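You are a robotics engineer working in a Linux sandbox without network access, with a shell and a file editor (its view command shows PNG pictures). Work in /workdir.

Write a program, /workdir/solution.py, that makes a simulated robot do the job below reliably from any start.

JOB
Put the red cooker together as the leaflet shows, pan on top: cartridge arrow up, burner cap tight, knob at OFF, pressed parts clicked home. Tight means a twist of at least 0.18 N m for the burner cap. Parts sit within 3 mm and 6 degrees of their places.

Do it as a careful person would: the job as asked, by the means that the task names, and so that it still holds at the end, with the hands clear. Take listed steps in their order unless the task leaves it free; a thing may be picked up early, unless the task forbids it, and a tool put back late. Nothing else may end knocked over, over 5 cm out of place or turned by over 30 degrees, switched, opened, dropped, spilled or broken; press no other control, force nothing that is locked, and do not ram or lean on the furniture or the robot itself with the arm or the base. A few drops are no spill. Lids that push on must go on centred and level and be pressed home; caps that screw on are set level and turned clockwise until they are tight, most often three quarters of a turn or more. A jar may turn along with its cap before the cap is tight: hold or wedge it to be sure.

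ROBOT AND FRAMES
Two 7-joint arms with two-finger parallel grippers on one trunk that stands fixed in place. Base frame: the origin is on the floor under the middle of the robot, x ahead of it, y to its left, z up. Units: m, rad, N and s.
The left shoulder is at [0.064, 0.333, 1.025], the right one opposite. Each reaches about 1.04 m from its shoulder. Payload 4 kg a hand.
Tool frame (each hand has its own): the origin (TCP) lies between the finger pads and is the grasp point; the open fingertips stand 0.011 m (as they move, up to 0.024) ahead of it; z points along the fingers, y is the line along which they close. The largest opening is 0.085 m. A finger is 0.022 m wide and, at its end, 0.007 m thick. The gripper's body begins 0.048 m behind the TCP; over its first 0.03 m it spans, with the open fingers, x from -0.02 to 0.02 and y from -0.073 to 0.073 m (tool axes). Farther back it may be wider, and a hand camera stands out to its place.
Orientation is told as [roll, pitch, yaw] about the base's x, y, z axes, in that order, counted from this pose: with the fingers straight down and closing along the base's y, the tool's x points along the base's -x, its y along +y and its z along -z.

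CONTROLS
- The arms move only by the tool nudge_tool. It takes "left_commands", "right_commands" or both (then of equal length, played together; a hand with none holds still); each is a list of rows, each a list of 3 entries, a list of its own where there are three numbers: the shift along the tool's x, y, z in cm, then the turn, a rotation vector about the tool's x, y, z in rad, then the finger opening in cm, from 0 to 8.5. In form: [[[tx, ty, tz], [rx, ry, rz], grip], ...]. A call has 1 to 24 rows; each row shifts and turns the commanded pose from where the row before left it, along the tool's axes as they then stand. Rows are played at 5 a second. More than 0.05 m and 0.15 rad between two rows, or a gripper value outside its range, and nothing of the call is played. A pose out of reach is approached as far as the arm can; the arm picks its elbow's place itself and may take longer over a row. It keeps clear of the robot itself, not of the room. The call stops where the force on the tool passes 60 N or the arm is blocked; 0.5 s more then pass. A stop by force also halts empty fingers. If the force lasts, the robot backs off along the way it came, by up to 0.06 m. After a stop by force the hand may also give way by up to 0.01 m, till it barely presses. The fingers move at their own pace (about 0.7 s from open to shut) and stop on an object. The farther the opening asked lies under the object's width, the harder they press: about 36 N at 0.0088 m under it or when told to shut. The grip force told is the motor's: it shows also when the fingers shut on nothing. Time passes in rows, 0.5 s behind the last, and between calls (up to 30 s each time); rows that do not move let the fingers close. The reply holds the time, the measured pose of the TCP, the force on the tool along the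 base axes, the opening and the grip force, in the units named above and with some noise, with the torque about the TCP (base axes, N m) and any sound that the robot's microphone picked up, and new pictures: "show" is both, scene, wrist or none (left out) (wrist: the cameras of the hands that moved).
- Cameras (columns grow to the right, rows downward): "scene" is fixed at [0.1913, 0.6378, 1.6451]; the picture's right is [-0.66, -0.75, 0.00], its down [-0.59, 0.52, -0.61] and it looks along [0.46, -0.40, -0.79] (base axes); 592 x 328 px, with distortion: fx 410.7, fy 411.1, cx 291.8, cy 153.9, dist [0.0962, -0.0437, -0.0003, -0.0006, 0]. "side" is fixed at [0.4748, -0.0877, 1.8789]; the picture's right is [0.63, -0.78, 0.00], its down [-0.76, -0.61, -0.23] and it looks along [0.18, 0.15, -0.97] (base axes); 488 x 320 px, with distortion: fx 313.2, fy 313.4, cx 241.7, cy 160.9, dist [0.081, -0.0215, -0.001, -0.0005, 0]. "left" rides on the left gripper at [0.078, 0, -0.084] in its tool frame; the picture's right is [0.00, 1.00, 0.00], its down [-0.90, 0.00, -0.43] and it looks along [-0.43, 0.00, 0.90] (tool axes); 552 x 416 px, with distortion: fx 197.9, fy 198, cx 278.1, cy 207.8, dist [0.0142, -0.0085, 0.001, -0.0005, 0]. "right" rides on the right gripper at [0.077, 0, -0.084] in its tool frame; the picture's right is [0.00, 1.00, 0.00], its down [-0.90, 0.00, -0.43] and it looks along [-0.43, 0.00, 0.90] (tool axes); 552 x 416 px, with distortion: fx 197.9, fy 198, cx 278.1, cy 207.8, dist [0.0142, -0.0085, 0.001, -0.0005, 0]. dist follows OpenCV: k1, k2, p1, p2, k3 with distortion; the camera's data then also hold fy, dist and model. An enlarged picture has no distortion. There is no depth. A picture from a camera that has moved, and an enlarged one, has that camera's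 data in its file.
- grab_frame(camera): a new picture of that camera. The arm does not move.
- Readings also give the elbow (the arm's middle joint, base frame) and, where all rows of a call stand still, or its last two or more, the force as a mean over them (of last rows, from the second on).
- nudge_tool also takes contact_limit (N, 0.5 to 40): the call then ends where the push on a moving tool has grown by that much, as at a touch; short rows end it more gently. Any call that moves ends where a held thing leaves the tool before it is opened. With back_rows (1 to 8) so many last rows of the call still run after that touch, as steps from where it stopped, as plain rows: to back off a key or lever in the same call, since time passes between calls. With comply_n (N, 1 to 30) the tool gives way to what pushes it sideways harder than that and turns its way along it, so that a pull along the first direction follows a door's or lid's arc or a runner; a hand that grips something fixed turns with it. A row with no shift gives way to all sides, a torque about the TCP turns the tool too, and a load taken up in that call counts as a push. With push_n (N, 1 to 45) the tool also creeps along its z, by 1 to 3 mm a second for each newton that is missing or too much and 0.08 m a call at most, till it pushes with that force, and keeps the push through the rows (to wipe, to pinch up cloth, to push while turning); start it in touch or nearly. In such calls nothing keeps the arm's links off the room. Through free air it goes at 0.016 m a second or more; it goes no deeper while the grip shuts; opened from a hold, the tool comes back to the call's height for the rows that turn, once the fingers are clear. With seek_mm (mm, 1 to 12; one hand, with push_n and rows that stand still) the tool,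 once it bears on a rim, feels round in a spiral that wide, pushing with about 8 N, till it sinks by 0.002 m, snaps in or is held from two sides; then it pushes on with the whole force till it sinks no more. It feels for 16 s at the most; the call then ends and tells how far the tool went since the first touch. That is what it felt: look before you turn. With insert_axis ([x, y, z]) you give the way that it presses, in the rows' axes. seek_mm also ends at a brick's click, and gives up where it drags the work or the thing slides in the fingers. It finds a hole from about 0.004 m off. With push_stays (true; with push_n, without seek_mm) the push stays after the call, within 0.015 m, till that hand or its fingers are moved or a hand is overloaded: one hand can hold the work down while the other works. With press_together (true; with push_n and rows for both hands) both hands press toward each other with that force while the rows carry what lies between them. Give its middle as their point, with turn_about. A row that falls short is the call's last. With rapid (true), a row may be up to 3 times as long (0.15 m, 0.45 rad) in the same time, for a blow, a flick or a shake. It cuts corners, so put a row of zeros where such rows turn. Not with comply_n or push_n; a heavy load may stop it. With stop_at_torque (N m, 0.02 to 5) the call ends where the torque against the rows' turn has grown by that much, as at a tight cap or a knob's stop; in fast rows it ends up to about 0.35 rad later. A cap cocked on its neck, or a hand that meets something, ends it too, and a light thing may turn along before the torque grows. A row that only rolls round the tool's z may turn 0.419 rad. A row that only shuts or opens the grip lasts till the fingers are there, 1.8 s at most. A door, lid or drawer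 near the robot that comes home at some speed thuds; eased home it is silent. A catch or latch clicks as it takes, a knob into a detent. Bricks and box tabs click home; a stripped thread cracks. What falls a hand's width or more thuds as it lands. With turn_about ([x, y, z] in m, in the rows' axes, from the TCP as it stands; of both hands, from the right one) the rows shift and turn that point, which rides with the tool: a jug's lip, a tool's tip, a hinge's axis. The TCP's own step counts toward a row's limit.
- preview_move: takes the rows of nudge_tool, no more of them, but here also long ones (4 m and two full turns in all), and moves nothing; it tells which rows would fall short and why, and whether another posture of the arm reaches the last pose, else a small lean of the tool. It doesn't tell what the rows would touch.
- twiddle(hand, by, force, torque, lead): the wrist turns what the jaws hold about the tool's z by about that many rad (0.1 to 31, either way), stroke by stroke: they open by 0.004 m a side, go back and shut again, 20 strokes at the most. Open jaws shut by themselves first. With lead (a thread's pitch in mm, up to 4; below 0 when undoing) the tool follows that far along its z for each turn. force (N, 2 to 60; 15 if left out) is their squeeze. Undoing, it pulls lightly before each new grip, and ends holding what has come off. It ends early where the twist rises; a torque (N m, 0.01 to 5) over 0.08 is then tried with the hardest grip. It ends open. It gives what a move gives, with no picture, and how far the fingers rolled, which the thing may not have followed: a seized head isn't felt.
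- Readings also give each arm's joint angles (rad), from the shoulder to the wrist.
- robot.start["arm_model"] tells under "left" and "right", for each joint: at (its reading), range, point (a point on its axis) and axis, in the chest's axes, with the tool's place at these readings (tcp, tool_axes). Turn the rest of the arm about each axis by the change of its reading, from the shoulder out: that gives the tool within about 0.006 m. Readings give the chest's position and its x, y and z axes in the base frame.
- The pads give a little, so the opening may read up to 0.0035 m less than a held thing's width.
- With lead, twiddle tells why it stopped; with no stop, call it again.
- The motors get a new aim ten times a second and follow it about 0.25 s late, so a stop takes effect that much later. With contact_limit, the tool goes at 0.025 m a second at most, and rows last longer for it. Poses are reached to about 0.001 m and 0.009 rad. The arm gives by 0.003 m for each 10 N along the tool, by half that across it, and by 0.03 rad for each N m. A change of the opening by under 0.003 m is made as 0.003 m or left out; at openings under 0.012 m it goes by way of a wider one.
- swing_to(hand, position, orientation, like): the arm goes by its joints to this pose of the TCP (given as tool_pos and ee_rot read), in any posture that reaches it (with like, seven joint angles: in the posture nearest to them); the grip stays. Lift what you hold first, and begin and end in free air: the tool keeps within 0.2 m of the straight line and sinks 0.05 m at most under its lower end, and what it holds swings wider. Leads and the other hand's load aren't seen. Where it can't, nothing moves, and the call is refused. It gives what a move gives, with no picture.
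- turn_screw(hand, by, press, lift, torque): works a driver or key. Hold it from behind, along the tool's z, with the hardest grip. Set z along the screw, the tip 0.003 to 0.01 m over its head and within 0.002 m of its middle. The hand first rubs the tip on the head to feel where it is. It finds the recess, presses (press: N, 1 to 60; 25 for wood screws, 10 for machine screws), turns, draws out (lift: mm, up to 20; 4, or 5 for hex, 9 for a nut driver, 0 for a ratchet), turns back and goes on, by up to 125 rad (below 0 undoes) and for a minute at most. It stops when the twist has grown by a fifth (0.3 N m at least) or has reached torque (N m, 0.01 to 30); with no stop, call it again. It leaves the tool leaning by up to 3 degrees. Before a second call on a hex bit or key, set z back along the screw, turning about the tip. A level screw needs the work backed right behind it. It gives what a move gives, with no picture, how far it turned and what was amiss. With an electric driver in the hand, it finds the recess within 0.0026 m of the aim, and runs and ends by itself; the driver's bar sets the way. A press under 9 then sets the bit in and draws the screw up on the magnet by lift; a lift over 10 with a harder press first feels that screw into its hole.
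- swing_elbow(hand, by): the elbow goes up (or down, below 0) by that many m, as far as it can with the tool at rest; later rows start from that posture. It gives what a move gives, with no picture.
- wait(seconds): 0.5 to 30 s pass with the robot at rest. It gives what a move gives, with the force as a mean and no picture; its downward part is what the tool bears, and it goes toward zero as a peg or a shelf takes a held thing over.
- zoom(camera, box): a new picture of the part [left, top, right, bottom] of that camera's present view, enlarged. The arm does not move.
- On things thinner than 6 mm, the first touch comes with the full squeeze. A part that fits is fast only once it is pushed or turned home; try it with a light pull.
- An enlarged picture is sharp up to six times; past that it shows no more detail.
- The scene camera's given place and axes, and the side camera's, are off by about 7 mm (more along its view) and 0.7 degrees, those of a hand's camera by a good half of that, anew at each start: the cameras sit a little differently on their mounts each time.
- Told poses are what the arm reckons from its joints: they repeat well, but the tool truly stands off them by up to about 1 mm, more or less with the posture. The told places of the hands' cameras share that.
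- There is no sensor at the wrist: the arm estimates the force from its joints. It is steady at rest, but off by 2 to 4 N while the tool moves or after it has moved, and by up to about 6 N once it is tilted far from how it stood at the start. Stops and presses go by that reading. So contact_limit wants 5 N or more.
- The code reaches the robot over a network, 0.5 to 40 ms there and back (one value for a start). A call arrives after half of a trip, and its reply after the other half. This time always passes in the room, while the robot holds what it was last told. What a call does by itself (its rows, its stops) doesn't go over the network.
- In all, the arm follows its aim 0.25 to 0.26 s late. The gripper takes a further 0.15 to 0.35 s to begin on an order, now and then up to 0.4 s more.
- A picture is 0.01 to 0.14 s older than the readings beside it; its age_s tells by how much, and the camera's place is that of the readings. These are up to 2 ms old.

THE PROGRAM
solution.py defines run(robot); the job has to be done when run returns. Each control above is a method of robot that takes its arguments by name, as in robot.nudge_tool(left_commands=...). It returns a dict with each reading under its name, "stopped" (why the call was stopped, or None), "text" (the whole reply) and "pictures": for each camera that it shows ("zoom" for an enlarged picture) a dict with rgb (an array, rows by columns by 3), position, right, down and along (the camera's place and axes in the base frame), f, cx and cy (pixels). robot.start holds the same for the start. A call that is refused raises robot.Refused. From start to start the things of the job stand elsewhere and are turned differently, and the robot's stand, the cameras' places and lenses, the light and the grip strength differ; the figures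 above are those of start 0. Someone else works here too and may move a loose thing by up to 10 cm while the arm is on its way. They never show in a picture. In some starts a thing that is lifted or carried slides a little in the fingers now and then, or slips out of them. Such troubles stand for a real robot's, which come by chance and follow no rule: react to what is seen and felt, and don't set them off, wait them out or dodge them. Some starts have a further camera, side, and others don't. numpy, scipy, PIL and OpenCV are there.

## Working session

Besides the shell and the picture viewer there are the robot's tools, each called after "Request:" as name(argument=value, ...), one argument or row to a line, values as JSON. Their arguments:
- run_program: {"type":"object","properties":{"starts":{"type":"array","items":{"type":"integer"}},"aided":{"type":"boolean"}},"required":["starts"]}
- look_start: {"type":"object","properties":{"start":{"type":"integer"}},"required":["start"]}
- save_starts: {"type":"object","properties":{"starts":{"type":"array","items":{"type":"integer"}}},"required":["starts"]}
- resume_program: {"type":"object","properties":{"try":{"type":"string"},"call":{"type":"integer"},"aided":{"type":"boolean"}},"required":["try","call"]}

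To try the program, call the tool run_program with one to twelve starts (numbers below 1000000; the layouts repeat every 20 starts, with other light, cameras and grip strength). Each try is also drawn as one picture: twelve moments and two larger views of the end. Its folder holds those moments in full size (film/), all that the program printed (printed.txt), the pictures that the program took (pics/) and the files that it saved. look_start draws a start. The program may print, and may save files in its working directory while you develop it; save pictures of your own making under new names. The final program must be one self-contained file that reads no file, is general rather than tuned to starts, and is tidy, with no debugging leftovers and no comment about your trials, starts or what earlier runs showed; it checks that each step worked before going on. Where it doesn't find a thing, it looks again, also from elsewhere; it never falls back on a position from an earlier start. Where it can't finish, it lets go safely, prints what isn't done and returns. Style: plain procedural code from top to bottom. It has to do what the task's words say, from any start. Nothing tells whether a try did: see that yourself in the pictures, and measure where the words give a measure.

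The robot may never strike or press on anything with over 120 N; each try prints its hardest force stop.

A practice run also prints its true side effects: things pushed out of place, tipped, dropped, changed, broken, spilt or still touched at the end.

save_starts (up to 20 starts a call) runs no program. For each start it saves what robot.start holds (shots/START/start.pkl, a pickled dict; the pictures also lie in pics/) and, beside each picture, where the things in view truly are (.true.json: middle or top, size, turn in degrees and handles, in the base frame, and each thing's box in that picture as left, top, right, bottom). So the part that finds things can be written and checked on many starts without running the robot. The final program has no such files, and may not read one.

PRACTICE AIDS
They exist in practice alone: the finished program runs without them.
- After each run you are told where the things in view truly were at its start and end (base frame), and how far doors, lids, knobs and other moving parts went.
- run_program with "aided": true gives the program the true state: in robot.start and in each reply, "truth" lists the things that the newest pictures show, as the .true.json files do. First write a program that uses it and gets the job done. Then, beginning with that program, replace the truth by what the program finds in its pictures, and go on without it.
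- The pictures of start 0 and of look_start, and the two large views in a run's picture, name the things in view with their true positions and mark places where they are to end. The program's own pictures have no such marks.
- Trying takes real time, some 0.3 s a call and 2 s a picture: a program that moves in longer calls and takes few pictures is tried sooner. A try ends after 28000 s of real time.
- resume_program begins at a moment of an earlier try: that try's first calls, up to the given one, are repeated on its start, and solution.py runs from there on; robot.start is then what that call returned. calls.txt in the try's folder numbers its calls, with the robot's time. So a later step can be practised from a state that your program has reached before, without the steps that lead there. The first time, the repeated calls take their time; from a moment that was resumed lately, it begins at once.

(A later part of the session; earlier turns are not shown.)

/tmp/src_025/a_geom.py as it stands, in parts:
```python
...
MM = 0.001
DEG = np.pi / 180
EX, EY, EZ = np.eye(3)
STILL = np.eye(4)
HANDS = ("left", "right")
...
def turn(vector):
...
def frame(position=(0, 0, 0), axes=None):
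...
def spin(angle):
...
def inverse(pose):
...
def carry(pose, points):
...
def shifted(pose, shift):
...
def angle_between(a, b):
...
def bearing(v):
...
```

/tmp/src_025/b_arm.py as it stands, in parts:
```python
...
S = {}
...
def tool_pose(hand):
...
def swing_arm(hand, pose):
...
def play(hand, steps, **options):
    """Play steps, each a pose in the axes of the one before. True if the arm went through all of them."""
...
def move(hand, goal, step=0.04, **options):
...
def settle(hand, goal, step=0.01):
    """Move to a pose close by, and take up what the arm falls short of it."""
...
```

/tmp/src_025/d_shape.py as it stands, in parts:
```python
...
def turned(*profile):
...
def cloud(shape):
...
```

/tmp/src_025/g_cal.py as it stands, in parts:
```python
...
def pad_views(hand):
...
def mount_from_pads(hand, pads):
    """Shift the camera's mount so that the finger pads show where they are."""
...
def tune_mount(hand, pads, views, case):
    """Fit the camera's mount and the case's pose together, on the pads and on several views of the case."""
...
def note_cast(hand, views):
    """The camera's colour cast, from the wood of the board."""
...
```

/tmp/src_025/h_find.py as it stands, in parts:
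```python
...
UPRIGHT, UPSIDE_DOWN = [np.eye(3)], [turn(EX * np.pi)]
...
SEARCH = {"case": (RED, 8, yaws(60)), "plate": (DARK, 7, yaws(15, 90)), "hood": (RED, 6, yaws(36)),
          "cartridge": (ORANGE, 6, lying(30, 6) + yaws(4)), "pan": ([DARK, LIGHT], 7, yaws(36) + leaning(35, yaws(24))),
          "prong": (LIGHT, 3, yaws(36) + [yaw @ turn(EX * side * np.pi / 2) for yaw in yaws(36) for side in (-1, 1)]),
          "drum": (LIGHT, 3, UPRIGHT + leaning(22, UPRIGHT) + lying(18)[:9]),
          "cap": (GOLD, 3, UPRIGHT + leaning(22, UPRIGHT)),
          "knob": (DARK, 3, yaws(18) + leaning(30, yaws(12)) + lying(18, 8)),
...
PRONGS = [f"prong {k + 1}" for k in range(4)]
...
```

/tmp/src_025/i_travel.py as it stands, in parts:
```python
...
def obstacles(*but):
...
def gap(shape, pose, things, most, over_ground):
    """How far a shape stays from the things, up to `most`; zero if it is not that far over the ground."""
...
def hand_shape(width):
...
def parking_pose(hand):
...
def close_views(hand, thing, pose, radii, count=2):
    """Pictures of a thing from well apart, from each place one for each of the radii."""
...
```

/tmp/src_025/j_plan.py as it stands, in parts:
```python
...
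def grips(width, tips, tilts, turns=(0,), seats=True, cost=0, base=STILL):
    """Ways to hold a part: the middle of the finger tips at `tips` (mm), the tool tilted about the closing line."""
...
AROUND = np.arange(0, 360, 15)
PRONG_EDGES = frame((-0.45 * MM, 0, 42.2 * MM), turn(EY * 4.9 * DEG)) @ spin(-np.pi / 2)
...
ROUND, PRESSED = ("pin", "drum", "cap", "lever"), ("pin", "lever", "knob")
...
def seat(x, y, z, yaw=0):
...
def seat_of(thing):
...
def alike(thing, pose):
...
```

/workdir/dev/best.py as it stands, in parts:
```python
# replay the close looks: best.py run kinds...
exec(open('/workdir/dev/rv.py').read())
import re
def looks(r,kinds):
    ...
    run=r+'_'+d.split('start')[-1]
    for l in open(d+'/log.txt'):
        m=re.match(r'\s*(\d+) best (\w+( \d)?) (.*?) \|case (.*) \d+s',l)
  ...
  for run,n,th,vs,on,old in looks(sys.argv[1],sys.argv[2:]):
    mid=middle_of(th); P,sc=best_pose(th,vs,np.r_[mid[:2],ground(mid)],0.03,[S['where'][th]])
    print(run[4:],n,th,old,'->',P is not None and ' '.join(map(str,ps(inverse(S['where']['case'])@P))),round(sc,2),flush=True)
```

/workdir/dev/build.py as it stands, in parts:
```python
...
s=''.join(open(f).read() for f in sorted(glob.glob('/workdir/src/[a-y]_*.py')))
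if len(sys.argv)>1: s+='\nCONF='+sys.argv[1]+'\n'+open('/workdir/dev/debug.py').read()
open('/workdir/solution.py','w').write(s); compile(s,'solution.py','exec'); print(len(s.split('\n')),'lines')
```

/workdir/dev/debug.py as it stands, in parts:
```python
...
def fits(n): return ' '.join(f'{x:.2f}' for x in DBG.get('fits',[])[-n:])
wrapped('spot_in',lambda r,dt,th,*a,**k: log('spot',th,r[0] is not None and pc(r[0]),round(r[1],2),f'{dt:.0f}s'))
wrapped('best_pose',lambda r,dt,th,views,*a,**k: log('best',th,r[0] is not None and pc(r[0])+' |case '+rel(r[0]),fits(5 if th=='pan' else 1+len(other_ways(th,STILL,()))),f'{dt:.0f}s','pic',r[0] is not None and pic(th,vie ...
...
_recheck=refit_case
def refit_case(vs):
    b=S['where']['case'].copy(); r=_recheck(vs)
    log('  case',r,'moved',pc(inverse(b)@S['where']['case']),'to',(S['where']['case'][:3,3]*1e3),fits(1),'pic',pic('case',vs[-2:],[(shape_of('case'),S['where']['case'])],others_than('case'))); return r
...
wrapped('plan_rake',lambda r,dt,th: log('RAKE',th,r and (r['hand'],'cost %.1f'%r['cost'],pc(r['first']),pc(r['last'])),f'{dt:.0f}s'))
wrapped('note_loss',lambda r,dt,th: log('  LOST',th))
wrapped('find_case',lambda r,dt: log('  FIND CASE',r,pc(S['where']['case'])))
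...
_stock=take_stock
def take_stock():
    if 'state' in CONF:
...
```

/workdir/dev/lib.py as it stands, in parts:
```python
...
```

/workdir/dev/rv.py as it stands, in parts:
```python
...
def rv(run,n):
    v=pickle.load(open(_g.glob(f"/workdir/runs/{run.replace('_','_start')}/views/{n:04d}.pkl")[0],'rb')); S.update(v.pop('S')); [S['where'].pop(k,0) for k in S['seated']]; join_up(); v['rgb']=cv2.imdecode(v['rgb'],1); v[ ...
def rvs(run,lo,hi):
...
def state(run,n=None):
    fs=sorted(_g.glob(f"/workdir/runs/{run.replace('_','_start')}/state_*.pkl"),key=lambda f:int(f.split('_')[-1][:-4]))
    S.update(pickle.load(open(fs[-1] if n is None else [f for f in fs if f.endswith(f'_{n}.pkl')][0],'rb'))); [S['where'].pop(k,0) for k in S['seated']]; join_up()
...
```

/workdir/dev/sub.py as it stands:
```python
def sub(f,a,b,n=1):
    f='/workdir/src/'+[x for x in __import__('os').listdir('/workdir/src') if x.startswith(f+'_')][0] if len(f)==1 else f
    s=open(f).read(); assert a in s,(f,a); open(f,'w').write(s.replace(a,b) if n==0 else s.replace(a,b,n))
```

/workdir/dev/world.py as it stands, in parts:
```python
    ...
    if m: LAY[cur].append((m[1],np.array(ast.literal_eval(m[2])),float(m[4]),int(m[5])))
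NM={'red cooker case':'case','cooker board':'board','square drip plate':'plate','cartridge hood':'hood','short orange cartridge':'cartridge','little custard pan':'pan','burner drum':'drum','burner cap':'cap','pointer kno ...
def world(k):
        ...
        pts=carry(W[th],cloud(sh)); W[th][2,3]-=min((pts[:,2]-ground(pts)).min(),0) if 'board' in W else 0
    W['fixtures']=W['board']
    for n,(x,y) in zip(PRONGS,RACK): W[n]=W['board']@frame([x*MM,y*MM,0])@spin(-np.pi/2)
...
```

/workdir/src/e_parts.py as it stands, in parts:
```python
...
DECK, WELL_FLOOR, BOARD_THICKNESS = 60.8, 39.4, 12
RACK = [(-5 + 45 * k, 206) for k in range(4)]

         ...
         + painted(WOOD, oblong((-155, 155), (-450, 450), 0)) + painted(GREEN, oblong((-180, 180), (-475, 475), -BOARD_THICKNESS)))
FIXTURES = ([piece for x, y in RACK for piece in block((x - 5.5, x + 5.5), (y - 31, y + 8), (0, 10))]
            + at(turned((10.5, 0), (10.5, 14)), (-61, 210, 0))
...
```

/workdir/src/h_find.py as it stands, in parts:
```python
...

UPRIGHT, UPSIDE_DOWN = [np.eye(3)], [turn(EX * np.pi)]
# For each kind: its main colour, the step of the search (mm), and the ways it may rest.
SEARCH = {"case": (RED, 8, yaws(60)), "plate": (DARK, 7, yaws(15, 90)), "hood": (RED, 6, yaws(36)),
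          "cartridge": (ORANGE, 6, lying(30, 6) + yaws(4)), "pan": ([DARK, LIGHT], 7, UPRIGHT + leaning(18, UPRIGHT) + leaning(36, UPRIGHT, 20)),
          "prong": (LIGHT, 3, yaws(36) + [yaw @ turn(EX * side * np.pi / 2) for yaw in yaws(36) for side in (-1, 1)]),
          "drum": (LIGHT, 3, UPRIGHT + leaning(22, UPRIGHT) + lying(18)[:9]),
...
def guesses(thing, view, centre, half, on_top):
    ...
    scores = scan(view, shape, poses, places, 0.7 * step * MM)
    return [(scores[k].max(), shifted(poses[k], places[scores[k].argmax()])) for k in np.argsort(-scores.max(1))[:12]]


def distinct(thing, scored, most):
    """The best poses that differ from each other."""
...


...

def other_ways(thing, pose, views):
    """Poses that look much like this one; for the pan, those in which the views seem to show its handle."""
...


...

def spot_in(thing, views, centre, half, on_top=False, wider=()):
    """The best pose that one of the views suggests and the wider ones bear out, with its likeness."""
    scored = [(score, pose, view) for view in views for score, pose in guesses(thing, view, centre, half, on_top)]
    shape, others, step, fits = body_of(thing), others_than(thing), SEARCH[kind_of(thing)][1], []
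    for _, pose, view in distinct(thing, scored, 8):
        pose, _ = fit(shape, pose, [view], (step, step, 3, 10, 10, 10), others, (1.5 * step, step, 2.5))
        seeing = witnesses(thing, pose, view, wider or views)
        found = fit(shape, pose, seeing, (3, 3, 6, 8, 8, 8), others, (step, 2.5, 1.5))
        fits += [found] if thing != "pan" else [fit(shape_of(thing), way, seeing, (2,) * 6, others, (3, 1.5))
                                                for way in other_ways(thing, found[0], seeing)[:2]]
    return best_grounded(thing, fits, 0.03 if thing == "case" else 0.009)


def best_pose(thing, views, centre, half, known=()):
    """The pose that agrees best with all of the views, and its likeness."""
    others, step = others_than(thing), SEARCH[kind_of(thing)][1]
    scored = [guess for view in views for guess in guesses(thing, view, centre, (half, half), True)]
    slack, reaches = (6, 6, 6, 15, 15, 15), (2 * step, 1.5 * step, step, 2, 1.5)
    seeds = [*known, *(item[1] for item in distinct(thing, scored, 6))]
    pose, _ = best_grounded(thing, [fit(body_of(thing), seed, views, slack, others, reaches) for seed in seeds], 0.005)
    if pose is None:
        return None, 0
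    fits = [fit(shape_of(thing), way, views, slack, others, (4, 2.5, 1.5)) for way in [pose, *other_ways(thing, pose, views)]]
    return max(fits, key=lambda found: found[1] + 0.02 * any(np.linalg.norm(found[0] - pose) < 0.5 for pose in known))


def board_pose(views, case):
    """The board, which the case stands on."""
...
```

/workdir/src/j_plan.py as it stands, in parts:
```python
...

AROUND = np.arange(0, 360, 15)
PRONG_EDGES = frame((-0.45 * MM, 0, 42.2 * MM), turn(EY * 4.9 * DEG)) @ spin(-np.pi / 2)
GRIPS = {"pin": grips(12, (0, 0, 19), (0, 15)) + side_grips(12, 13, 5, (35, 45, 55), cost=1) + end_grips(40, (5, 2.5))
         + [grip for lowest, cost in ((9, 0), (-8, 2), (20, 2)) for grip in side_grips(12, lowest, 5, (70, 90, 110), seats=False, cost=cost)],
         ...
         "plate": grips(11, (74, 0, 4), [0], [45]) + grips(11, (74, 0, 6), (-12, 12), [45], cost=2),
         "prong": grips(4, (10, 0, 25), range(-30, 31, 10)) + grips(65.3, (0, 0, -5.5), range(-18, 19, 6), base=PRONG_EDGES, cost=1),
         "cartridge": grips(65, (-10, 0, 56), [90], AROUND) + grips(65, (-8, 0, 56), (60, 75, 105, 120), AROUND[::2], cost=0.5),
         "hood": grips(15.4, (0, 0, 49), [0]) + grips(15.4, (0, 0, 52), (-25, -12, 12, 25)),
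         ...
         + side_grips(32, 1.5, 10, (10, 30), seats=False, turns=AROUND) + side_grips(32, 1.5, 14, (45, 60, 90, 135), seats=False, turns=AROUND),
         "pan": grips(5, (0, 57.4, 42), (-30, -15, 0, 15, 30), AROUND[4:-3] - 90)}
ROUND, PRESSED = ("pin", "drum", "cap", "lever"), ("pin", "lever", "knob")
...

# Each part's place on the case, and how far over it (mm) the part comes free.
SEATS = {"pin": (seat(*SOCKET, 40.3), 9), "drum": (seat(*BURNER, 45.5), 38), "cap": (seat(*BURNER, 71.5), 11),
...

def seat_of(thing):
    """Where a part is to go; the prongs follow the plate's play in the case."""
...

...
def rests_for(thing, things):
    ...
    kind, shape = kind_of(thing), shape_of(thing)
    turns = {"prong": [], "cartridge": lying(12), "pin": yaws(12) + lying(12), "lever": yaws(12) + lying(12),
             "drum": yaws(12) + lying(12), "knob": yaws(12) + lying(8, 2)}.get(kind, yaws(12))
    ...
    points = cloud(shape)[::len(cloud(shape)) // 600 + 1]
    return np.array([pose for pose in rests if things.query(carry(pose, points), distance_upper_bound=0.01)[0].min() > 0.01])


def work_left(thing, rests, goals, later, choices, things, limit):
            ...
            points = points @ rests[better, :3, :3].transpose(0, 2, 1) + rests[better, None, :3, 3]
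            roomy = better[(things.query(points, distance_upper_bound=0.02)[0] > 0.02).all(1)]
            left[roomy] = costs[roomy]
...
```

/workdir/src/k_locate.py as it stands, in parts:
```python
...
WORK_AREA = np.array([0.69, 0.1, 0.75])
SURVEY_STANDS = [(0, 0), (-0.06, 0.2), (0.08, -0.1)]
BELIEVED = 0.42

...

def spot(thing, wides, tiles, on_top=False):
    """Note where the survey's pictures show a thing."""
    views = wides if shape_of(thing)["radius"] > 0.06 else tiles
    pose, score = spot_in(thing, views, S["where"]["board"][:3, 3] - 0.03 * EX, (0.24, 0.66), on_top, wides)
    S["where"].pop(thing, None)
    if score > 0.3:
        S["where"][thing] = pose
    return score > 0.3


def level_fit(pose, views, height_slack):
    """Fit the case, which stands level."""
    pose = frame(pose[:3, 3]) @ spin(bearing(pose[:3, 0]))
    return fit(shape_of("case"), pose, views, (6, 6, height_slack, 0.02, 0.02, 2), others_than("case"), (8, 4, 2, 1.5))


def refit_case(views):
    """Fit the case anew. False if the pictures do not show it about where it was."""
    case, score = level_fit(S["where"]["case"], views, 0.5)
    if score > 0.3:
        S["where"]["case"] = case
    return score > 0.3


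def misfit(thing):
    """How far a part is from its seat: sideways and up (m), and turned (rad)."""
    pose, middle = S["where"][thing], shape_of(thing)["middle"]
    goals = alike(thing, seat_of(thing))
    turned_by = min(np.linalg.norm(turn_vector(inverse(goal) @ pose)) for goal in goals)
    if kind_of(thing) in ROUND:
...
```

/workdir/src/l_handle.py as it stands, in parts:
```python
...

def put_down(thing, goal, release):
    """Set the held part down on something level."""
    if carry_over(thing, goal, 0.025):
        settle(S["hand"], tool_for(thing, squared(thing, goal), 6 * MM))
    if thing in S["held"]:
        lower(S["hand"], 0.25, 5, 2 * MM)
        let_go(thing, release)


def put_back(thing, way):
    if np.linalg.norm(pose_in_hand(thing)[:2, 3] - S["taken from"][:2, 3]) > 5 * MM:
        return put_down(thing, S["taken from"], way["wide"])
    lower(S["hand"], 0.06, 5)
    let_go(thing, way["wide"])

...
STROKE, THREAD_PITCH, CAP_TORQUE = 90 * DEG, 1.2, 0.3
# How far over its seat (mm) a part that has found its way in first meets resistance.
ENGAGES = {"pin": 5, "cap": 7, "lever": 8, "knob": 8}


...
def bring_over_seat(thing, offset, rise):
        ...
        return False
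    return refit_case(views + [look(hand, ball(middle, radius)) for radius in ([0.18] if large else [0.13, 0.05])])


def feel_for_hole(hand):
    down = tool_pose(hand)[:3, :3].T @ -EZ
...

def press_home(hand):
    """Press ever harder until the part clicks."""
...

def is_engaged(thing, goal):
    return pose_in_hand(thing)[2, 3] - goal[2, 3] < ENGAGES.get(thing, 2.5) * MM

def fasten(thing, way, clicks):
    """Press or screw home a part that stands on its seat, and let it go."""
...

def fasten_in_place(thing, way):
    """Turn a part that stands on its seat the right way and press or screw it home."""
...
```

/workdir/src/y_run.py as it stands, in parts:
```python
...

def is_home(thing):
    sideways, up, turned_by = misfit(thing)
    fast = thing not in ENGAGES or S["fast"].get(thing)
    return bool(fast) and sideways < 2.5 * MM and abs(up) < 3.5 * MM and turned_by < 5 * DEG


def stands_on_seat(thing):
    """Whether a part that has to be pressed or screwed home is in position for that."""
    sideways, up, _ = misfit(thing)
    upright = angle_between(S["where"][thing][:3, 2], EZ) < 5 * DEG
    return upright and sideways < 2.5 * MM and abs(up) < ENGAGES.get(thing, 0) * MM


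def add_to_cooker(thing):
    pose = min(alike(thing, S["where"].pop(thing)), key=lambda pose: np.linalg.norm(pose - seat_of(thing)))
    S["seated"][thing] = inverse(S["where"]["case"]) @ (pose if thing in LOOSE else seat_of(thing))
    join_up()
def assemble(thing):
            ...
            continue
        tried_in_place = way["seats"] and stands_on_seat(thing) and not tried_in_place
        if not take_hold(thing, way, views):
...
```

```bash
cd /workdir; cat > /tmp/e5.py <<'E'
exec(open('/workdir/dev/sub.py').read())
def between(f,a,b,new):
    f='/workdir/src/'+[x for x in __import__('os').listdir('/workdir/src') if x.startswith(f+'_')][0]
    s=open(f).read(); i=s.index(a); j=s.index(b,i+1) if b else len(s); open(f,'w').write(s[:i]+new+s[j:])
open('/workdir/dev/sub.py','a').write('''def between(f,a,b,new):
    f='/workdir/src/'+[x for x in __import__('os').listdir('/workdir/src') if x.startswith(f+'_')][0]
    s=open(f).read(); i=s.index(a); j=s.index(b,i+1) if b else len(s); open(f,'w').write(s[:i]+new+s[j:])
''')
# ---- finding
sub('h','return [(scores[k].max(), shifted(poses[k], places[scores[k].argmax()])) for k','return [(shifted(poses[k], places[scores[k].argmax()]), scores[k].max()) for k')
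sub('h','"prong": (LIGHT, 3,','"prong": ([DARK, LIGHT], 3,')
between('h','def distinct(','def other_ways(','''def best_first(finds):
    return sorted(finds, key=lambda found: -found[1])


def distinct(thing, finds, most):
    """The best of the (pose, score) finds that differ from each other."""
    kept, shape = [], body_of(thing)
    for found in best_first(finds):
        apart = [np.linalg.norm(carry(found[0] - other[0], shape["corners"]), axis=1).mean() for other in kept]
        if min(apart, default=1) > 0.3 * shape["radius"]:
            kept.append(found)
    return kept[:most]


def grounded(thing, finds, leeway):
    """Those of the finds that neither sink into the table nor hang high over it."""
    corners = [carry(pose, body_of(thing)["corners"]) for pose, _ in finds]
    heights = [(points[:, 2] - ground(points, -leeway)).min() for points in corners]
    return best_first(found for found, height in zip(finds, heights) if -leeway < height < 0.13)


''')
between('h','def spot_in(','def board_pose(','''def spot_in(thing, views, centre, half, on_top=False, wider=()):
    """The best few poses that one of the views suggests and the wider ones bear out, with their likenesses."""
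    rough = [(*guess, view) for view in views for guess in guesses(thing, view, centre, half, on_top)]
    shape, others, step, finds = body_of(thing), others_than(thing), SEARCH[kind_of(thing)][1], []
    for pose, _, view in distinct(thing, rough, 8):
        pose, _ = fit(shape, pose, [view], (step, step, 3, 10, 10, 10), others, (1.5 * step, step, 2.5))
        seeing = witnesses(thing, pose, view, wider or views)
        found = fit(shape, pose, seeing, (3, 3, 6, 8, 8, 8), others, (step, 2.5, 1.5))
        finds += [found] if thing != "pan" else [fit(shape_of(thing), way, seeing, (2,) * 6, others, (3, 1.5))
                                                 for way in other_ways(thing, found[0], seeing)[:2]]
    return distinct(thing, grounded(thing, finds, 0.03 if thing == "case" else 0.009), 4)


def best_pose(thing, views, centre, half, known):
    """The pose that agrees best with all of the views, and its likeness."""
    others, step = others_than(thing), SEARCH[kind_of(thing)][1]
    rough = [guess for view in views for guess in guesses(thing, view, centre, (half, half), True)]
    slack, reaches = (6, 6, 6, 15, 15, 15), (2 * step, 1.5 * step, step, 2, 1.5)
    seeds = [known, *(pose for pose, _ in distinct(thing, rough, 6))]
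    finds = grounded(thing, [fit(body_of(thing), seed, views, slack, others, reaches) for seed in seeds], 0.005)
    ways = [way for pose, _ in finds[:1] for way in (pose, *other_ways(thing, pose, views))]
    finds = [fit(shape_of(thing), way, views, slack, others, (4, 2.5, 1.5)) for way in ways]
    return max(finds, key=lambda found: found[1] + 0.02 * (np.linalg.norm(found[0] - known) < 0.5), default=(known, 0))


''')
# ---- keeping track
between('k','def spot(thing','def misfit(','''def spot(thing, wides, tiles, on_top=False):
    """Where a survey's pictures seem to show a thing, the likeliest place first."""
    views = wides if shape_of(thing)["radius"] > 0.06 else tiles
    return spot_in(thing, views, S["where"]["board"][:3, 3] - 0.03 * EX, (0.24, 0.66), on_top, wides)


def level_fit(pose, views, height_slack, turn_slack=2):
    """Fit the case, which stands level."""
    pose = frame(pose[:3, 3]) @ spin(bearing(pose[:3, 0]))
    return fit(shape_of("case"), pose, views, (6, 6, height_slack, 0.02, 0.02, turn_slack), others_than("case"), (8, 4, 2, 1.5))


def refit_case(views, near):
    """Fit the case anew. False if the pictures do not show it near that pose."""
    on_board = shifted(near, EZ * (S["where"]["board"] - near)[2, 3])
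    case, score = level_fit(on_board, views, 0.5, 0.4 if S["held"] else 2)
    if score > BELIEVED:
        S["where"]["case"] = case
    return score > BELIEVED


def find_case():
    """Look for the case round the place where it last was."""
    case = S["where"]["case"]
    views = close_views(S["hand"], "case", case, [0.26])
    return any(refit_case(views, pose) for pose, _ in [*spot_in("case", views, case[:3, 3], (0.15, 0.15)), (case, 0)])


''')
between('k','def take_stock(',None,'''def true_up(hand, pads):
    """Tune a hand's camera on the case. False if the case does not show in the same place in all of the pictures."""
    mount, views = S["mount"][hand], close_views(hand, "case", S["where"]["case"], [0.15], 3)
    if not views:
        return False
    seeds = [shifted(S["where"]["case"], EZ * rise * MM) for rise in (-8, 0, 8)]
    case = tune_mount(hand, pads, views, best_first(level_fit(seed, views, 5) for seed in seeds)[0][0])
    if min(fit(MODELS["case"], case, [view], (0.5,) * 3 + (0.1,) * 3)[1] for view in views) < BELIEVED:
        S["mount"][hand] = mount
        return False
    S["where"]["case"] = case
    return True


def find_cooker(wides, tiles, pads):
    """Find the case, true up both cameras on it, and find the board with its rack of prongs."""
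    for hand in HANDS:
        note_cast(hand, [view for view in wides if view["hand"] == hand])
    for pose, _ in spot("case", wides, tiles)[:1]:
        S["where"]["case"] = pose
        if all(true_up(hand, pads[hand]) for hand in HANDS):
            S["where"]["board"] = S["where"]["fixtures"] = board_pose(wides, S["where"]["case"])[0]
            S["where"].update({name: S["where"]["board"] @ slot for name, slot in zip(PRONGS, RACK_SLOTS)})
            return True
    return False


def take_stock():
    """Survey the table until the cooker and all of its parts are found. False if the cooker is not."""
    S["where"]["board"], found = frame(WORK_AREA), False
    for hand in HANDS:
        swing_arm(hand, parking_pose(hand))
    pads = {hand: pad_views(hand) for hand in HANDS}
    for hand in HANDS:
        mount_from_pads(hand, pads[hand])
    for stand in SURVEY_STANDS:
        wides, tiles = survey(*stand)
        found = found or find_cooker(wides, tiles, pads)
        for thing in [thing for thing in LARGEST_FIRST if found and thing not in S["where"]]:
            S["where"].update({thing: pose for pose, score in spot(thing, wides, tiles)[:1] if score > BELIEVED})
        if set(SEATS) <= set(S["where"]):
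            break
    return found


def look_at(thing):
    """Fit a part to two pictures from close by, and the case too if it is on it. None if the part is not there."""
    pose, middle = S["where"][thing], middle_of(thing)
    radii = [shape_of(thing)["radius"] + 0.02] + [0.15] * bool(misfit(thing)[0] < 0.02)
    views = close_views(nearest_hand(middle), thing, pose, radii)
    close = views[::len(radii)]
    pose, score = best_pose(thing, close, np.r_[middle[:2], ground(middle)], 0.03, pose) if views else (pose, 0)
    if score > BELIEVED:
        S["where"][thing] = pose
    if len(radii) > 1 and views and not refit_case(views, S["where"]["case"]):
        find_case()
    return close if score > BELIEVED else None


def search_near(thing):
    """Where a part seems to be, round the place where it last was."""
    middle = middle_of(thing)
    centre = np.r_[middle[:2], ground(middle)]
    views = close_views(nearest_hand(middle), thing, shifted(S["where"][thing], centre - middle), [0.15])
    return spot_in(thing, views, centre, (0.14, 0.14), True)


def look_at_each(thing, finds):
    """Look closely at the likely finds until one of them is the part."""
    for pose, score in finds:
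        S["where"][thing] = pose
        views = score > LIKELY and look_at(thing)
        if views:
            return views
    S["where"].pop(thing, None)
    return None


def locate(thing):
    """Find a part: where it last was, near there, or anywhere. Returns the close pictures of it."""
    views = thing in S["where"] and (look_at(thing) or look_at_each(thing, search_near(thing)))
    for stand in SURVEY_STANDS[1:]:
        views = views or look_at_each(thing, spot(thing, *survey(*stand), True))
    return views
''')
sub('k','''SURVEY_STANDS = [(0, 0), (-0.06, 0.2), (0.08, -0.1)]
BELIEVED = 0.42''','''SURVEY_STANDS = [(0, 0), (-0.06, 0.2), (0.08, -0.1), (0.04, 0.08)]
LARGEST_FIRST = ("plate", "hood", "cartridge", "pan", "drum", "cap", "knob", "lever", "pin")
# The likeness from which a find is worth a closer look, and that from which it is believed.
LIKELY, BELIEVED = 0.3, 0.42''')
# ---- seats and grips
between('j',"# Each part's place on the case",'def seat_of(','''# Each part's place on the case, how far over it (mm) the part comes free, and how far over it the part has found its way in.
SEATS = {"pin": (seat(*SOCKET, 40.3), 9, 5), "drum": (seat(*BURNER, 45.5), 38, 6), "cap": (seat(*BURNER, 72.2), 11, 7),
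         "plate": (seat(*BURNER, 50), 36, 6),
         **{name: (seat(*BURNER, 53, yaw) @ seat(67, 0, 0), 9, 6) for name, yaw in zip(PRONGS, (-45, -135, 45, 135))},
         "cartridge": (seat(85, BAY_AXIS, 48.6) @ frame(axes=turn(EY * -np.pi / 2)), 45, 5),
         "hood": (seat(17.5, BAY_AXIS + 0.3, 40.1), 42, 3.5), "lever": (seat(*LOCK_PEG, 62.5), 13, 8),
         "knob": (seat(*KNOB_PEG, 62.5, 180), 13, 8), "pan": (seat(*BURNER, 98, 110), 6, 6)}
RACK_SLOTS = [seat(x, y, 0, -90) for x, y in RACK]


''')
sub('j','''"pan": grips(5, (0, 57.4, 42), (-30, -15, 0, 15, 30), AROUND[4:-3] - 90)}''',
'''"pan": [grip for tilt in (-30, -15, 0, 15, 30)
                 for grip in grips(5, (-14 * np.tan(tilt * DEG), 0, 0), [tilt], AROUND[4:-3] - 90, base=PAN_WALL)]}''')
sub('j','''GRIPS = {"pin"''','''PAN_WALL = frame((0, 57.4 * MM, 42 * MM), turn(EX * -2.8 * DEG))
GRIPS = {"pin"''')
# ---- handling
sub('l','''# How far over its seat (mm) a part that has found its way in first meets resistance.
ENGAGES = {"pin": 5, "cap": 7, "lever": 8, "knob": 8}
''','')
sub('l','''for radius in ([0.18] if large else [0.13, 0.05])])''','''for radius in ([0.18] if large else [0.13, 0.05])], S["where"]["case"])''')
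between('l','def feel_for_hole(','def press_home(','')
between('l','def is_engaged(','def fasten(','')
sub('l','def put_down(','''def set_into(thing, goal, rise):
    """Lower the held part into a place made for it, feeling for the way in if need be. True once it is in."""
    hand, depth = S["hand"], SEATS[thing][2] * MM
    settle(hand, tool_for(thing, goal, rise + 4 * MM))
    lower(hand, rise + 0.012, 6, 3 * MM)
    note("touch", thing, (pose_in_hand(thing) - goal)[2, 3])
    if (pose_in_hand(thing) - goal)[2, 3] > depth:
        play(hand, [STILL] * 4, push_n=10, seek_mm=4, insert_axis=(-EZ @ tool_pose(hand)[:3, :3]).tolist())
        lower(hand, 0.05, 6)
        note("sought", thing, (pose_in_hand(thing) - goal)[2, 3], (pose_in_hand(thing) - goal)[:2, 3] * 1e3)
    return (pose_in_hand(thing) - goal)[2, 3] < depth


def put_down(''')
between('l','def put_down(','def put_back(','''def put_down(thing, goal, release):
    """Set the held part down on something level, or a prong into the rack."""
    hand, arrived = S["hand"], carry_over(thing, goal, 0.03)
    if arrived and thing in PRONGS:
        set_into(thing, goal, 0.011)
    elif thing in S["held"]:
        if arrived:
            settle(hand, tool_for(thing, squared(thing, goal), 6 * MM))
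        lower(hand, 0.25, 5)
    if thing in S["held"]:
        let_go(thing, release)


''')
between('l','def fasten_in_place(',None,'''def right_in_place(thing, way):
    """Set right a part that stands in its seat: a prong draws the plate along, the knob is turned. Then fasten it."""
    hand, clicks, tool = way["hand"], S["clicks"], tool_for(thing, squared(thing, way["goal"]))
    level = frame(np.r_[tool[:2, 3], tool_pose(hand)[2, 3]], tool[:3, :3])
    if thing == "knob":
        move(hand, level, stop_at_torque=0.5)
    elif thing in PRONGS:
        move(hand, level, MM, contact_limit=8)
    fasten(thing, way, clicks)


def put_on_seat(thing, way):
    """Bring the held part into its seat and fasten it, or else put it back and see whether the case has been moved."""
    hand, rise, clicks = way["hand"], SEATS[thing][1] * MM, S["clicks"]
    offset = inverse(S["where"]["case"]) @ way["goal"]
    if thing == "cap":
        offset = SEATS[thing][0] @ spin(STROKE / 2 - bearing(way["grip"]["pose"][:3, 0]))
    for _ in range(2):
        if not bring_over_seat(thing, offset, rise + 0.015):
            break
        if set_into(thing, squared(thing, S["where"]["case"] @ offset), rise) or S["clicks"] > clicks:
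            return fasten(thing, way, clicks)
        if not lift(thing, way):
            break
    if thing in S["held"]:
        put_back(thing, way)
        find_case()
''')
between('y','def is_home(','def add_to_cooker(','''def is_home(thing):
    """Whether the pictures show a part in its place. One that has clicked or is tight cannot be far from it."""
    sideways, up, turned_by = misfit(thing)
    if thing in (*PRESSED, "cap"):
        return bool(S["fast"].get(thing)) and sideways < 4 * MM and abs(up) < 4.5 * MM and turned_by < 5 * DEG
    return sideways < 2.3 * MM and abs(up) < 2.5 * MM and turned_by < 4.5 * DEG


def stands_in_seat(thing):
    """Whether a part can be set right without being lifted."""
    sideways, up, _ = misfit(thing)
    upright = angle_between(S["where"][thing][:3, 2], EZ) < 5 * DEG
    return thing in (*PRESSED, "cap", *PRONGS) and upright and sideways < 5 * MM and abs(up) < SEATS[thing][2] * MM


''')
sub('y','stands_on_seat(thing) and','stands_in_seat(thing) and')
sub('y','fasten_in_place(thing, way)','right_in_place(thing, way)')
D='/workdir/dev/debug.py'
sub(D,"""log('spot',th,r[0] is not None and pc(r[0]),round(r[1],2),f'{dt:.0f}s'))""","""log('spot',th,bool(r) and pc(r[0][0]),[round(x[1],2) for x in r[1:]],round(r[0][1],2) if r else 0,f'{dt:.0f}s'))""")
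sub(D,"""def refit_case(vs):
    b=S['where']['case'].copy(); r=_recheck(vs)""","""def refit_case(vs,near):
    b=S['where']['case'].copy(); r=_recheck(vs,near)""")
sub(D,"wrapped('note_loss'","wrapped('true_up',lambda r,dt,h,*a: log('trueup',h,r,fits(3)))\nwrapped('note_loss'")
sub('/workdir/dev/sm',"elif w[1] in('mount',): show=False","elif w[1] in('mount',): show=False\n        elif w[1]=='trueup': show='False' in s or min(map(float,w[-3:]))<0.5")
sub('/workdir/dev/best.py',"0.03,[S['where'][th]])","0.03,S['where'][th])")
E
python3 /tmp/e5.py; cat > dev/stock.py <<'E'
# offline replay of the survey: stock.py run...
__name__='x'
exec(open('/workdir/dev/rv.py').read()); exec(open('/workdir/dev/world.py').read().split('\n',2)[2])
def load(run):
    d=_g.glob('/workdir/runs/'+run.replace('_','_start'))[0]; n=min(int(f.split('_')[-1][:-4]) for f in _g.glob(d+'/state_*'))
    vs=rvs(run,0,n); state(run,n); W=S['where']; S['where']={k:W[k] for k in('board','fixtures','case',*PRONGS)}
    return vs[:4],vs[4:24:4],[v for i,v in enumerate(vs[4:24]) if i%4],vs[24:]
def truth(run): return {NM[n]:(c,yaw,t) for n,c,yaw,t in LAY[int(run.split('_')[1])%20] if n in NM}
if sys.argv[0].endswith('stock.py'):
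  for run in sys.argv[1:]:
    pads,wides,tiles,cv=load(run); T_=truth(run); c=S['where']['case']
    o=f"{run} case "+' '.join('%.2f'%fit(MODELS['case'],c,[v],(.5,)*3+(.1,)*3)[1] for v in cv[:6])+' off %.2f'%max(fit(MODELS['case'],shifted(c,[0,.02,0]),[v],(.5,)*3+(.1,)*3)[1] for v in cv[:6])
    for th in LARGEST_FIRST:
        if ONLY and th not in ONLY and (th not in('plate','hood','cartridge') or ONLY=='none'): continue
        F=spot(th,wides,tiles); P,sc=F[0] if F else (None,0)
        if sc>BELIEVED: S['where'][th]=P
        if ONLY and th not in ONLY: continue
        e=999 if P is None else np.linalg.norm(carry(P,shape_of(th)['middle'])-T_[th][0])*1e3
        o+=f" {th[:4]} {sc:.2f}"+(f" ERR{e:.0f}" if e>(14 if th=='pan' else 5) else '')
    print(o,flush=True)
E
ONLY=none python3 dev/stock.py 024_201 024_202 024_206 024_209 025_220 025_222 025_223 025_226 025_227 025_229 025_232 025_234; python3 dev/stock.py 025_220; grep -h "best prong" runs/025_start2[23][0234]/log.txt | awk '$7<760' | head -0; python3 - <<'E'
exec(open('/workdir/dev/rv.py').read())
import re
for d in sorted(_g.glob('/workdir/runs/025_*')):
    run='025_'+d.split('start')[-1]; n=min(int(f.split('_')[-1][:-4]) for f in _g.glob(d+'/state_*')); state(run,n); o=run; seen=set()
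    for l in open(d+'/log.txt'):
        m=re.match(r'\s*(\d+) best (prong \d) (.*?) \|',l)
        if m and m[2] not in seen:
            seen.add(m[2]); P=pose6(*map(float,m[3].split())); o+=' '+str(ps(inverse(S['where'][m[2]])@P)[[0,1,2,5]])
    print(re.sub(' +',' ',o))
E
```

```text
024_201 case 0.78 0.72 0.76 0.78 0.80 0.76 off 0.45
024_202 case 0.79 0.73 0.73 0.69 0.71 0.60 off 0.41
024_206 case 0.79 0.73 0.78 0.77 0.79 0.78 off 0.44
024_209 case 0.77 0.77 0.63 0.70 0.79 0.60 off 0.40
025_220 case 0.72 0.70 0.74 0.80 0.80 0.80 off 0.40
025_222 case 0.80 0.74 0.79 0.76 0.76 0.77 off 0.45
025_223 case 0.82 0.74 0.80 0.74 0.81 0.76 off 0.46
025_226 case 0.84 0.71 0.82 0.81 0.79 0.72 off 0.45
025_227 case 0.82 0.75 0.79 0.77 0.78 0.68 off 0.45
025_229 case 0.79 0.74 0.80 0.83 0.83 0.79 off 0.46
025_232 case 0.84 0.75 0.82 0.72 0.78 0.64 off 0.46
025_234 case 0.77 0.68 0.79 0.76 0.76 0.66 off 0.45
025_220 case 0.72 0.70 0.74 0.80 0.80 0.80 off 0.40 plat 0.75 hood 0.72 cart 0.63 pan 0.61 drum 0.57 cap 0.67 knob 0.55 leve 0.53 pin 0.69
025_220 [ 1.4 -1. -0.4 0.2] [ 0.9 -0.6 -0.2 -0. ] [ 1.4 -0.9 -0.3 0.2] [ 1.7 -0.8 -0.6 0.2]
025_222 [ 0.9 -1.2 -1.8 0.6] [-0.4 6.9 -0.9 -0.3] [ 0.6 -0.5 0.2 -0.1] [ 0.2 -0.8 -0.8 0. ]
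025_223 [ 0.8 -0.1 -0.5 0.1] [ 0.5 0.1 -0.6 -0.2] [ 1. 0.3 -0.6 -0.1] [ 0.2 0.4 -0.9 -0.2]
025_226 [ 0.6 -0.1 0.2 0.2] [ 0.6 -0.2 0.4 -0. ] [ 1.1 -0.7 0. -0.1] [ 1. -0.6 0.2 0.2]
025_227 [ 1.2 -0.9 0. 0.2] [ 1.2 -0.4 0.2 0.1] [ 1.2 -0.8 0.4 -0.1] [ 1.7 -0.8 0.4 -0. ]
025_229 [ 1.3 -0.2 -0.7 -0.2] [ 1.5 -0.1 -0.6 -0.1] [ 1.6 -0.1 -0.7 -0.1] [ 0.6 -0.4 -1.4 -0.2]
025_232 [ 0.8 -0.5 -0.7 0.1] [ 0.7 -0.3 -0.5 -0. ] [ 1.3 -0.5 -0.8 -0. ] [ 1.2 -0.1 -0.5 -0. ]
025_234 [ 1.4 -0.9 -0.7 0.1] [ 0.8 -1. -0.5 0. ] [ 1.3 -0.2 -0.8 -0.1] [ 1.2 -0.3 -1.1 0. ]
```

```bash
cd /workdir; cat > /tmp/e6.py <<'E'
exec(open('/workdir/dev/sub.py').read())
sub('k','''for view in views) < BELIEVED:
        S["mount"]''','''for view in views) < 0.5:
        S["mount"]''')
sub('e','RACK = [(-5 + 45 * k, 206)','RACK = [(-5.5 + 45 * k, 205)')
sub('e','(y - 31, y + 8)','(y - 30, y + 9)')
sub('j','''AROUND = np.arange''','''def flat_grips(width, base):
    """Grips on two edges of a prong that lies flat. Only the slanting ones can stand it up."""
    return [grip for side, (tilt, out, down), (spare, cost) in itertools.product(
                (-1, 1), ((35, 6.4, 8), (45, 4.9, 7.8), (55, 3.8, 7), (90, -1.2, 0)), ((0, 2), (0.9, 4)))
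            for grip in grips(width, (side * (out + spare), 0, -down), [side * tilt], base=base, seats=tilt < 90, cost=cost)]


AROUND = np.arange''')
sub('j','''PAN_WALL =''','''PRONG_NECK = frame((7.2 * MM, 0, 20.5 * MM), turn(EY * 2.4 * DEG)) @ spin(-np.pi / 2)
PAN_WALL =''')
sub('j','''base=PRONG_EDGES, cost=1),''','''base=PRONG_EDGES, cost=1)
         + flat_grips(65.3, PRONG_EDGES) + flat_grips(46.6, PRONG_NECK),''')
sub('j','''    turns = {"prong": [], "cartridge"''','''    turns = {"prong": ON_EITHER_FACE[::3], "cartridge"''')
sub('j','''    return np.array([pose for pose in rests if things.query(carry(pose, points), distance_upper_bound=0.01)[0].min() > 0.01])
''','''    rests = [pose for pose in rests if things.query(carry(pose, points), distance_upper_bound=0.01)[0].min() > 0.01]
    for slot in [S["where"]["board"] @ slot for slot in RACK_SLOTS if thing in PRONGS]:
        if things.query(carry(slot, shape["middle"]))[0] > 0.012:
            rests += [slot, slot @ seat(22, 0, 0, 180)]
    return np.array(rests)
''')
sub('j','''distance_upper_bound=0.02)[0] > 0.02).all(1)]''','''distance_upper_bound=0.02)[0] > (0.006 if thing in PRONGS else 0.02)).all(1)]''')
sub('h','''UPRIGHT, UPSIDE_DOWN = [np.eye(3)], [turn(EX * np.pi)]
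''','''UPRIGHT, UPSIDE_DOWN = [np.eye(3)], [turn(EX * np.pi)]
ON_EITHER_FACE = [yaw @ turn(EX * side * np.pi / 2) for side in (-1, 1) for yaw in yaws(36)]
''')
sub('h','''yaws(36) + [yaw @ turn(EX * side * np.pi / 2) for yaw in yaws(36) for side in (-1, 1)]),''','''yaws(36) + ON_EITHER_FACE),''')
E
python3 /tmp/e6.py; sed -n 30,80p dev/world.py
```

```text
if __name__=='__main__':
  for k in map(int,sys.argv[1:]):
    world(k); out=[]
    for th in ORDER:
        o=th+':'
        if th not in S['where']: continue
        if ONLY and th not in ONLY: S['where'][th]=seat_of(th); continue
        for n in range(4):
            t0=time.time(); p=None if lies_under_something(th) else plan(th)
            if p is None:
                r=plan_rake(th); o+='UNDER'*bool(lies_under_something(th))
                if r:
                    o+=f"rake{r['cost']:.0f}{np.round((r['last']-r['first'])[:2,3]*1e3)}({time.time()-t0:.0f}s)>"; m=middle_of(th)+(r['last']-r['first'])[:3,3]
                    R=np.array([EZ,np.cross(unit(r['last'][:3,0]*[1,1,0]),EZ),unit(r['last'][:3,0]*[1,1,0])]).T; S['where'][th]=frame(m-R@shape_of(th)['middle'],R); continue
            if p is None: o+=f'NONE({time.time()-t0:.0f}s)'; break
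            o+=f"{p['hand'][0]}{'E' if abs(p['grip']['pose'][2,1])>.9 else ''}{angle_between(p['grip']['pose'][:3,2],-EZ)/DEG:.0f}"+(f"c{p['cost']:.0f}" if p['cost']>3 else '')+(f"({time.time()-t0:.0f}s)" if time.time()-t0>2 else '')+('' if p['seats'] else '>')
            S['where'][th]=p['goal']; S['hand']=p['hand']
            if p['seats']: break
        S['where'][th]=seat_of(th); out.append(o.replace('prong ','p'))
    print(k,' '.join(out),flush=True)
```

```bash
cd /workdir; cat > dev/flat.py <<'E'
__name__='x'
exec(open('/workdir/dev/world.py').read())
rng=np.random.default_rng(int(sys.argv[1]))
for trial in range(int(sys.argv[2])):
    k=int(rng.integers(20)); j=int(rng.integers(4)); world(k); th=PRONGS[j]
    for n in ['pin','drum','cap','plate',*PRONGS[:j]]:
        S['where'].pop(n); S['seated'][n]=SEATS[n][0]
    join_up(); start=middle_of(th); del S['where'][th]; things=obstacles()
    for _ in range(500):
        t=rng.uniform(0,1.1); xy=start+t*(seat_of(th)[:3,3]-start)+rng.normal(0,.035,3)
        P=shifted(resting(shape_of(th),ON_EITHER_FACE[rng.integers(72)]),xy*[1,1,0]); pts=carry(P,cloud(shape_of(th)))
        h=support(pts,th)
        if (h>h.max()-.002).mean()<.5: continue
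        P=shifted(P,EZ*h.max()); pts=carry(P,cloud(shape_of(th)))
        if things.query(pts[pts[:,2]>h.max()+.003])[0].min()>.0025: break
    S['where'][th]=P; o=f"{k} {th} {ps(inverse(S['where']['case'])@frame(middle_of(th),P[:3,:3]))[[0,1,2,3,5]].round()} "
    for n in range(5):
        t0=time.time(); p=plan(th)
        if p is None:
            r=plan_rake(th)
            if r: o+=f"rake{r['cost']:.0f}({time.time()-t0:.0f}s)>"; S['where'][th]=shifted(S['where'][th],(r['last']-r['first'])[:3,3]); continue
            o+=f'NONE({time.time()-t0:.0f}s)'; break
        o+=f"{p['hand'][0]}{p['grip']['width']*1e3:.0f}/{angle_between(p['grip']['pose'][:3,2],-EZ)/DEG:.0f}c{p['cost']:.0f}"+(f"({time.time()-t0:.0f}s)" if time.time()-t0>2 else '')+('' if p['seats'] else '>rack>' if p['goal'][2,2]>.9 else '>')
        S['where'][th]=p['goal']; S['hand']=p['hand']
        if p['seats']: break
    print(re.sub(' +',' ',o),flush=True)
E
(timeout 500 python3 dev/flat.py 1 14 > /tmp/f1.txt 2>&1 &) ; timeout 500 python3 dev/flat.py 2 14; cat /tmp/f1.txt
```

```text
Traceback (most recent call last):
  File "/workdir/dev/flat.py", line 16, in <module>
    S['where'][th]=P; o=f"{k} {th} {ps(inverse(S['where']['case'])@frame(middle_of(th),P[:3,:3]))[[0,1,2,3,5]].round()} "
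                                    ^^
NameError: name 'ps' is not defined
```

```bash
cd /workdir; sed -i "2a exec(open('/workdir/dev/viz.py').read())" dev/flat.py; (timeout 500 python3 dev/flat.py 1 14 > /tmp/f1.txt 2>&1 &) ; timeout 500 python3 dev/flat.py 2 14; sleep 20; cat /tmp/f1.txt
```

```text
16 prong 2 [ -1. 58. 91. 90. -138.] l65/19c12
14 prong 4 [158. 174. 2. -90. 70.] NONE(2s)
4 prong 1 [ -38. 256. 2. 90. -148.] rake3(9s)>rake3(11s)>rake3(8s)>rake3(7s)>rake3(6s)>
2 prong 2 [ 0. 62. 91. -90. -160.] NONE(33s)
10 prong 2 [ -2. 267. 2. 90. -109.] rake3(9s)>rake3(9s)>rake3(7s)>rake3(7s)>rake3(7s)>
19 prong 2 [ 24. 256. 2. 90. -100.] rake3(10s)>rake3(10s)>rake3(9s)>rake3(8s)>rake3(7s)>
2 prong 2 [ -5. 52. 91. -90. -130.] NONE(27s)
5 prong 4 [161. 132. 2. 90. 90.] rake4(3s)>rake4(2s)>rake4(3s)>rake4(2s)>rake4(3s)>
19 prong 2 [ -9. 69. 91. -90. -60.] NONE(39s)
1 prong 3 [112. 260. 2. 90. 30.] rake3(6s)>rake3(6s)>rake3(5s)>rake3(4s)>rake3(4s)>
17 prong 1 [ 4. 53. 91. -90. -40.] NONE(35s)
11 prong 2 [-161. -43. 2. 90. -91.] rake3(12s)>rake3(14s)>rake3(12s)>rake3(13s)>rake3(11s)>
11 prong 4 [ 79. 283. 2. 90. -11.] rake3(8s)>rake3(9s)>rake3(10s)>rake3(9s)>rake3(11s)>
11 prong 2 [ -2. 44. 91. 90. 149.] NONE(39s)
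9 prong 3 [ 87. 265. 2. -90. -41.] rake3(7s)>rake3(7s)>rake3(6s)>rake3(6s)>rake3(6s)>
15 prong 2 [ 4. 70. 91. 90. -89.] NONE(38s)
17 prong 4 [ 71. 258. 2. -90. 60.] rake3(11s)>rake3(12s)>rake3(10s)>rake3(9s)>rake3(8s)>
0 prong 2 [ 3. 57. 91. 90. 151.] NONE(33s)
7 prong 3 [115. 247. 2. 90. 130.] rake6(4s)>rake3(3s)>rake3(4s)>rake3(3s)>rake3(3s)>
10 prong 2 [ -1. 64. 91. 90. -109.] NONE(32s)
16 prong 1 [ -3. 63. 91. 90. -48.] NONE(44s)
15 prong 4 [ 34. 270. 2. 90. -129.] rake3(9s)>rake3(8s)>rake3(7s)>rake3(7s)>rake3(6s)>
13 prong 4 [ 124. 249. 2. -90. -140.] rake3(5s)>rake3(4s)>rake3(4s)>rake3(4s)>rake3(4s)>
11 prong 3 [ 65. 134. 66. 90. -31.] NONE(27s)
5 prong 3 [149. 79. 2. -90. 30.] NONE(2s)
9 prong 1 [ 86. -12. 66. 90. -111.] rake5(15s)>rake3(4s)>rake3(2s)>rake3(3s)>rake3(2s)>
18 prong 4 [ 94. 257. 2. 90. -169.] rake3(9s)>rake3(7s)>rake3(6s)>rake3(6s)>rake3(6s)>
4 prong 3 [117. 267. 2. -90. 162.] rake3(4s)>rake3(5s)>rake3(4s)>rake3(4s)>rake3(3s)>
```

```bash
cd /workdir; cat > /tmp/t6.py <<'E'
__name__='x'
exec(open('/workdir/dev/world.py').read()); exec(open('/workdir/dev/viz.py').read())
world(4); th='prong 1'
for n in ['pin','drum','cap','plate']:
    S['where'].pop(n); S['seated'][n]=SEATS[n][0]
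join_up()
S['where'][th]=S['where']['case']@shifted(resting(shape_of(th),turn(EZ*90*DEG)@turn(EX*-np.pi/2)),[-.1,.26,0]); print(ps(S['where'][th]))
things=obstacles(th); rests=rests_for(th,things); print(len(rests),(rests[:,2,2]>.9).sum())
every=list(itertools.product(HANDS,GRIPS['prong'])); ch=[c for c in every if c[1]['seats']]
later=work_left(th,rests,alike(th,seat_of(th)),0,ch,things,59); print(later[-4:],np.isfinite(later).sum())
for g in GRIPS['prong'][28:]:
    pk=S['where'][th]@g['pose']; c=pose_costs('left',pk[None],g['width'],.02)
    pts=carry(pk,hand_shape(g['width'])['corners'])
    if (pts[:,2].min()-.752)>-.005:
      R=rests[-2:]@g['pose']
      print(round(g['width']*1e3),round(angle_between(g['pose'][:3,2],-EZ)/DEG),c.round(1),round((pts[:,2].min()-.752)*1e3,1),pose_costs('left',R,g['width'],.04).round(1),[round(gap(hand_shape(g['width']),r,things,7*MM,.3*MM)*1e3,1) for r in R])
E
python3 /tmp/t6.py
```

```text
[616.1 372.5 754.  -90.    0.   88. ]
386 2
[   inf    inf 6.1719 6.1719] 2
65 35 [inf] 0.8 [inf inf] [np.float64(0.8), np.float64(0.2)]
65 35 [inf] 1.7 [inf inf] [np.float64(0.6), np.float64(0.3)]
65 45 [1.8] 0.8 [inf inf] [np.float64(0.8), np.float64(0.1)]
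65 45 [inf] 0.8 [1.9 inf] [np.float64(0.5), np.float64(0.1)]
65 45 [1.8] 1.7 [inf inf] [np.float64(0.6), np.float64(0.2)]
65 45 [inf] 1.7 [1.9 inf] [np.float64(0.5), np.float64(0.3)]
65 55 [1.7] 0.9 [inf inf] [np.float64(0.8), np.float64(0.3)]
65 55 [inf] 0.9 [ 1. inf] [np.float64(0.6), np.float64(0.2)]
65 55 [1.8] 1.8 [inf inf] [np.float64(0.4), np.float64(0.3)]
65 55 [inf] 1.8 [ 1. inf] [np.float64(0.3), np.float64(0.3)]
65 90 [inf] 0.7 [inf inf] [0.0, 0.0]
65 90 [0.] 0.7 [inf inf] [0.0, 0.0]
65 90 [inf] 1.6 [inf inf] [0.0, 0.0]
65 90 [0.] 1.6 [inf inf] [0.0, 0.0]
47 35 [inf] 0.9 [inf inf] [np.float64(0.6), np.float64(0.3)]
47 35 [inf] 1.8 [inf inf] [np.float64(0.4), np.float64(0.1)]
47 45 [1.1] 0.9 [inf inf] [np.float64(0.4), np.float64(0.3)]
47 45 [inf] 0.9 [1.4 inf] [np.float64(0.4), np.float64(0.3)]
47 45 [1.1] 1.8 [inf inf] [np.float64(0.3), np.float64(0.3)]
47 45 [inf] 1.8 [1.4 inf] [np.float64(0.3), np.float64(0.4)]
47 55 [inf] 1.0 [inf inf] [np.float64(0.2), np.float64(0.3)]
47 55 [inf] 1.0 [inf inf] [0.0, 0.0]
47 55 [inf] 1.9 [inf inf] [np.float64(0.2), np.float64(0.2)]
47 55 [inf] 1.9 [inf inf] [0.0, 0.0]
47 90 [inf] 0.9 [inf inf] [0.0, 0.0]
47 90 [0.] 0.9 [inf inf] [0.0, 0.0]
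47 90 [inf] 1.8 [inf inf] [0.0, 0.0]
47 90 [0.] 1.8 [inf inf] [0.0, 0.0]
```

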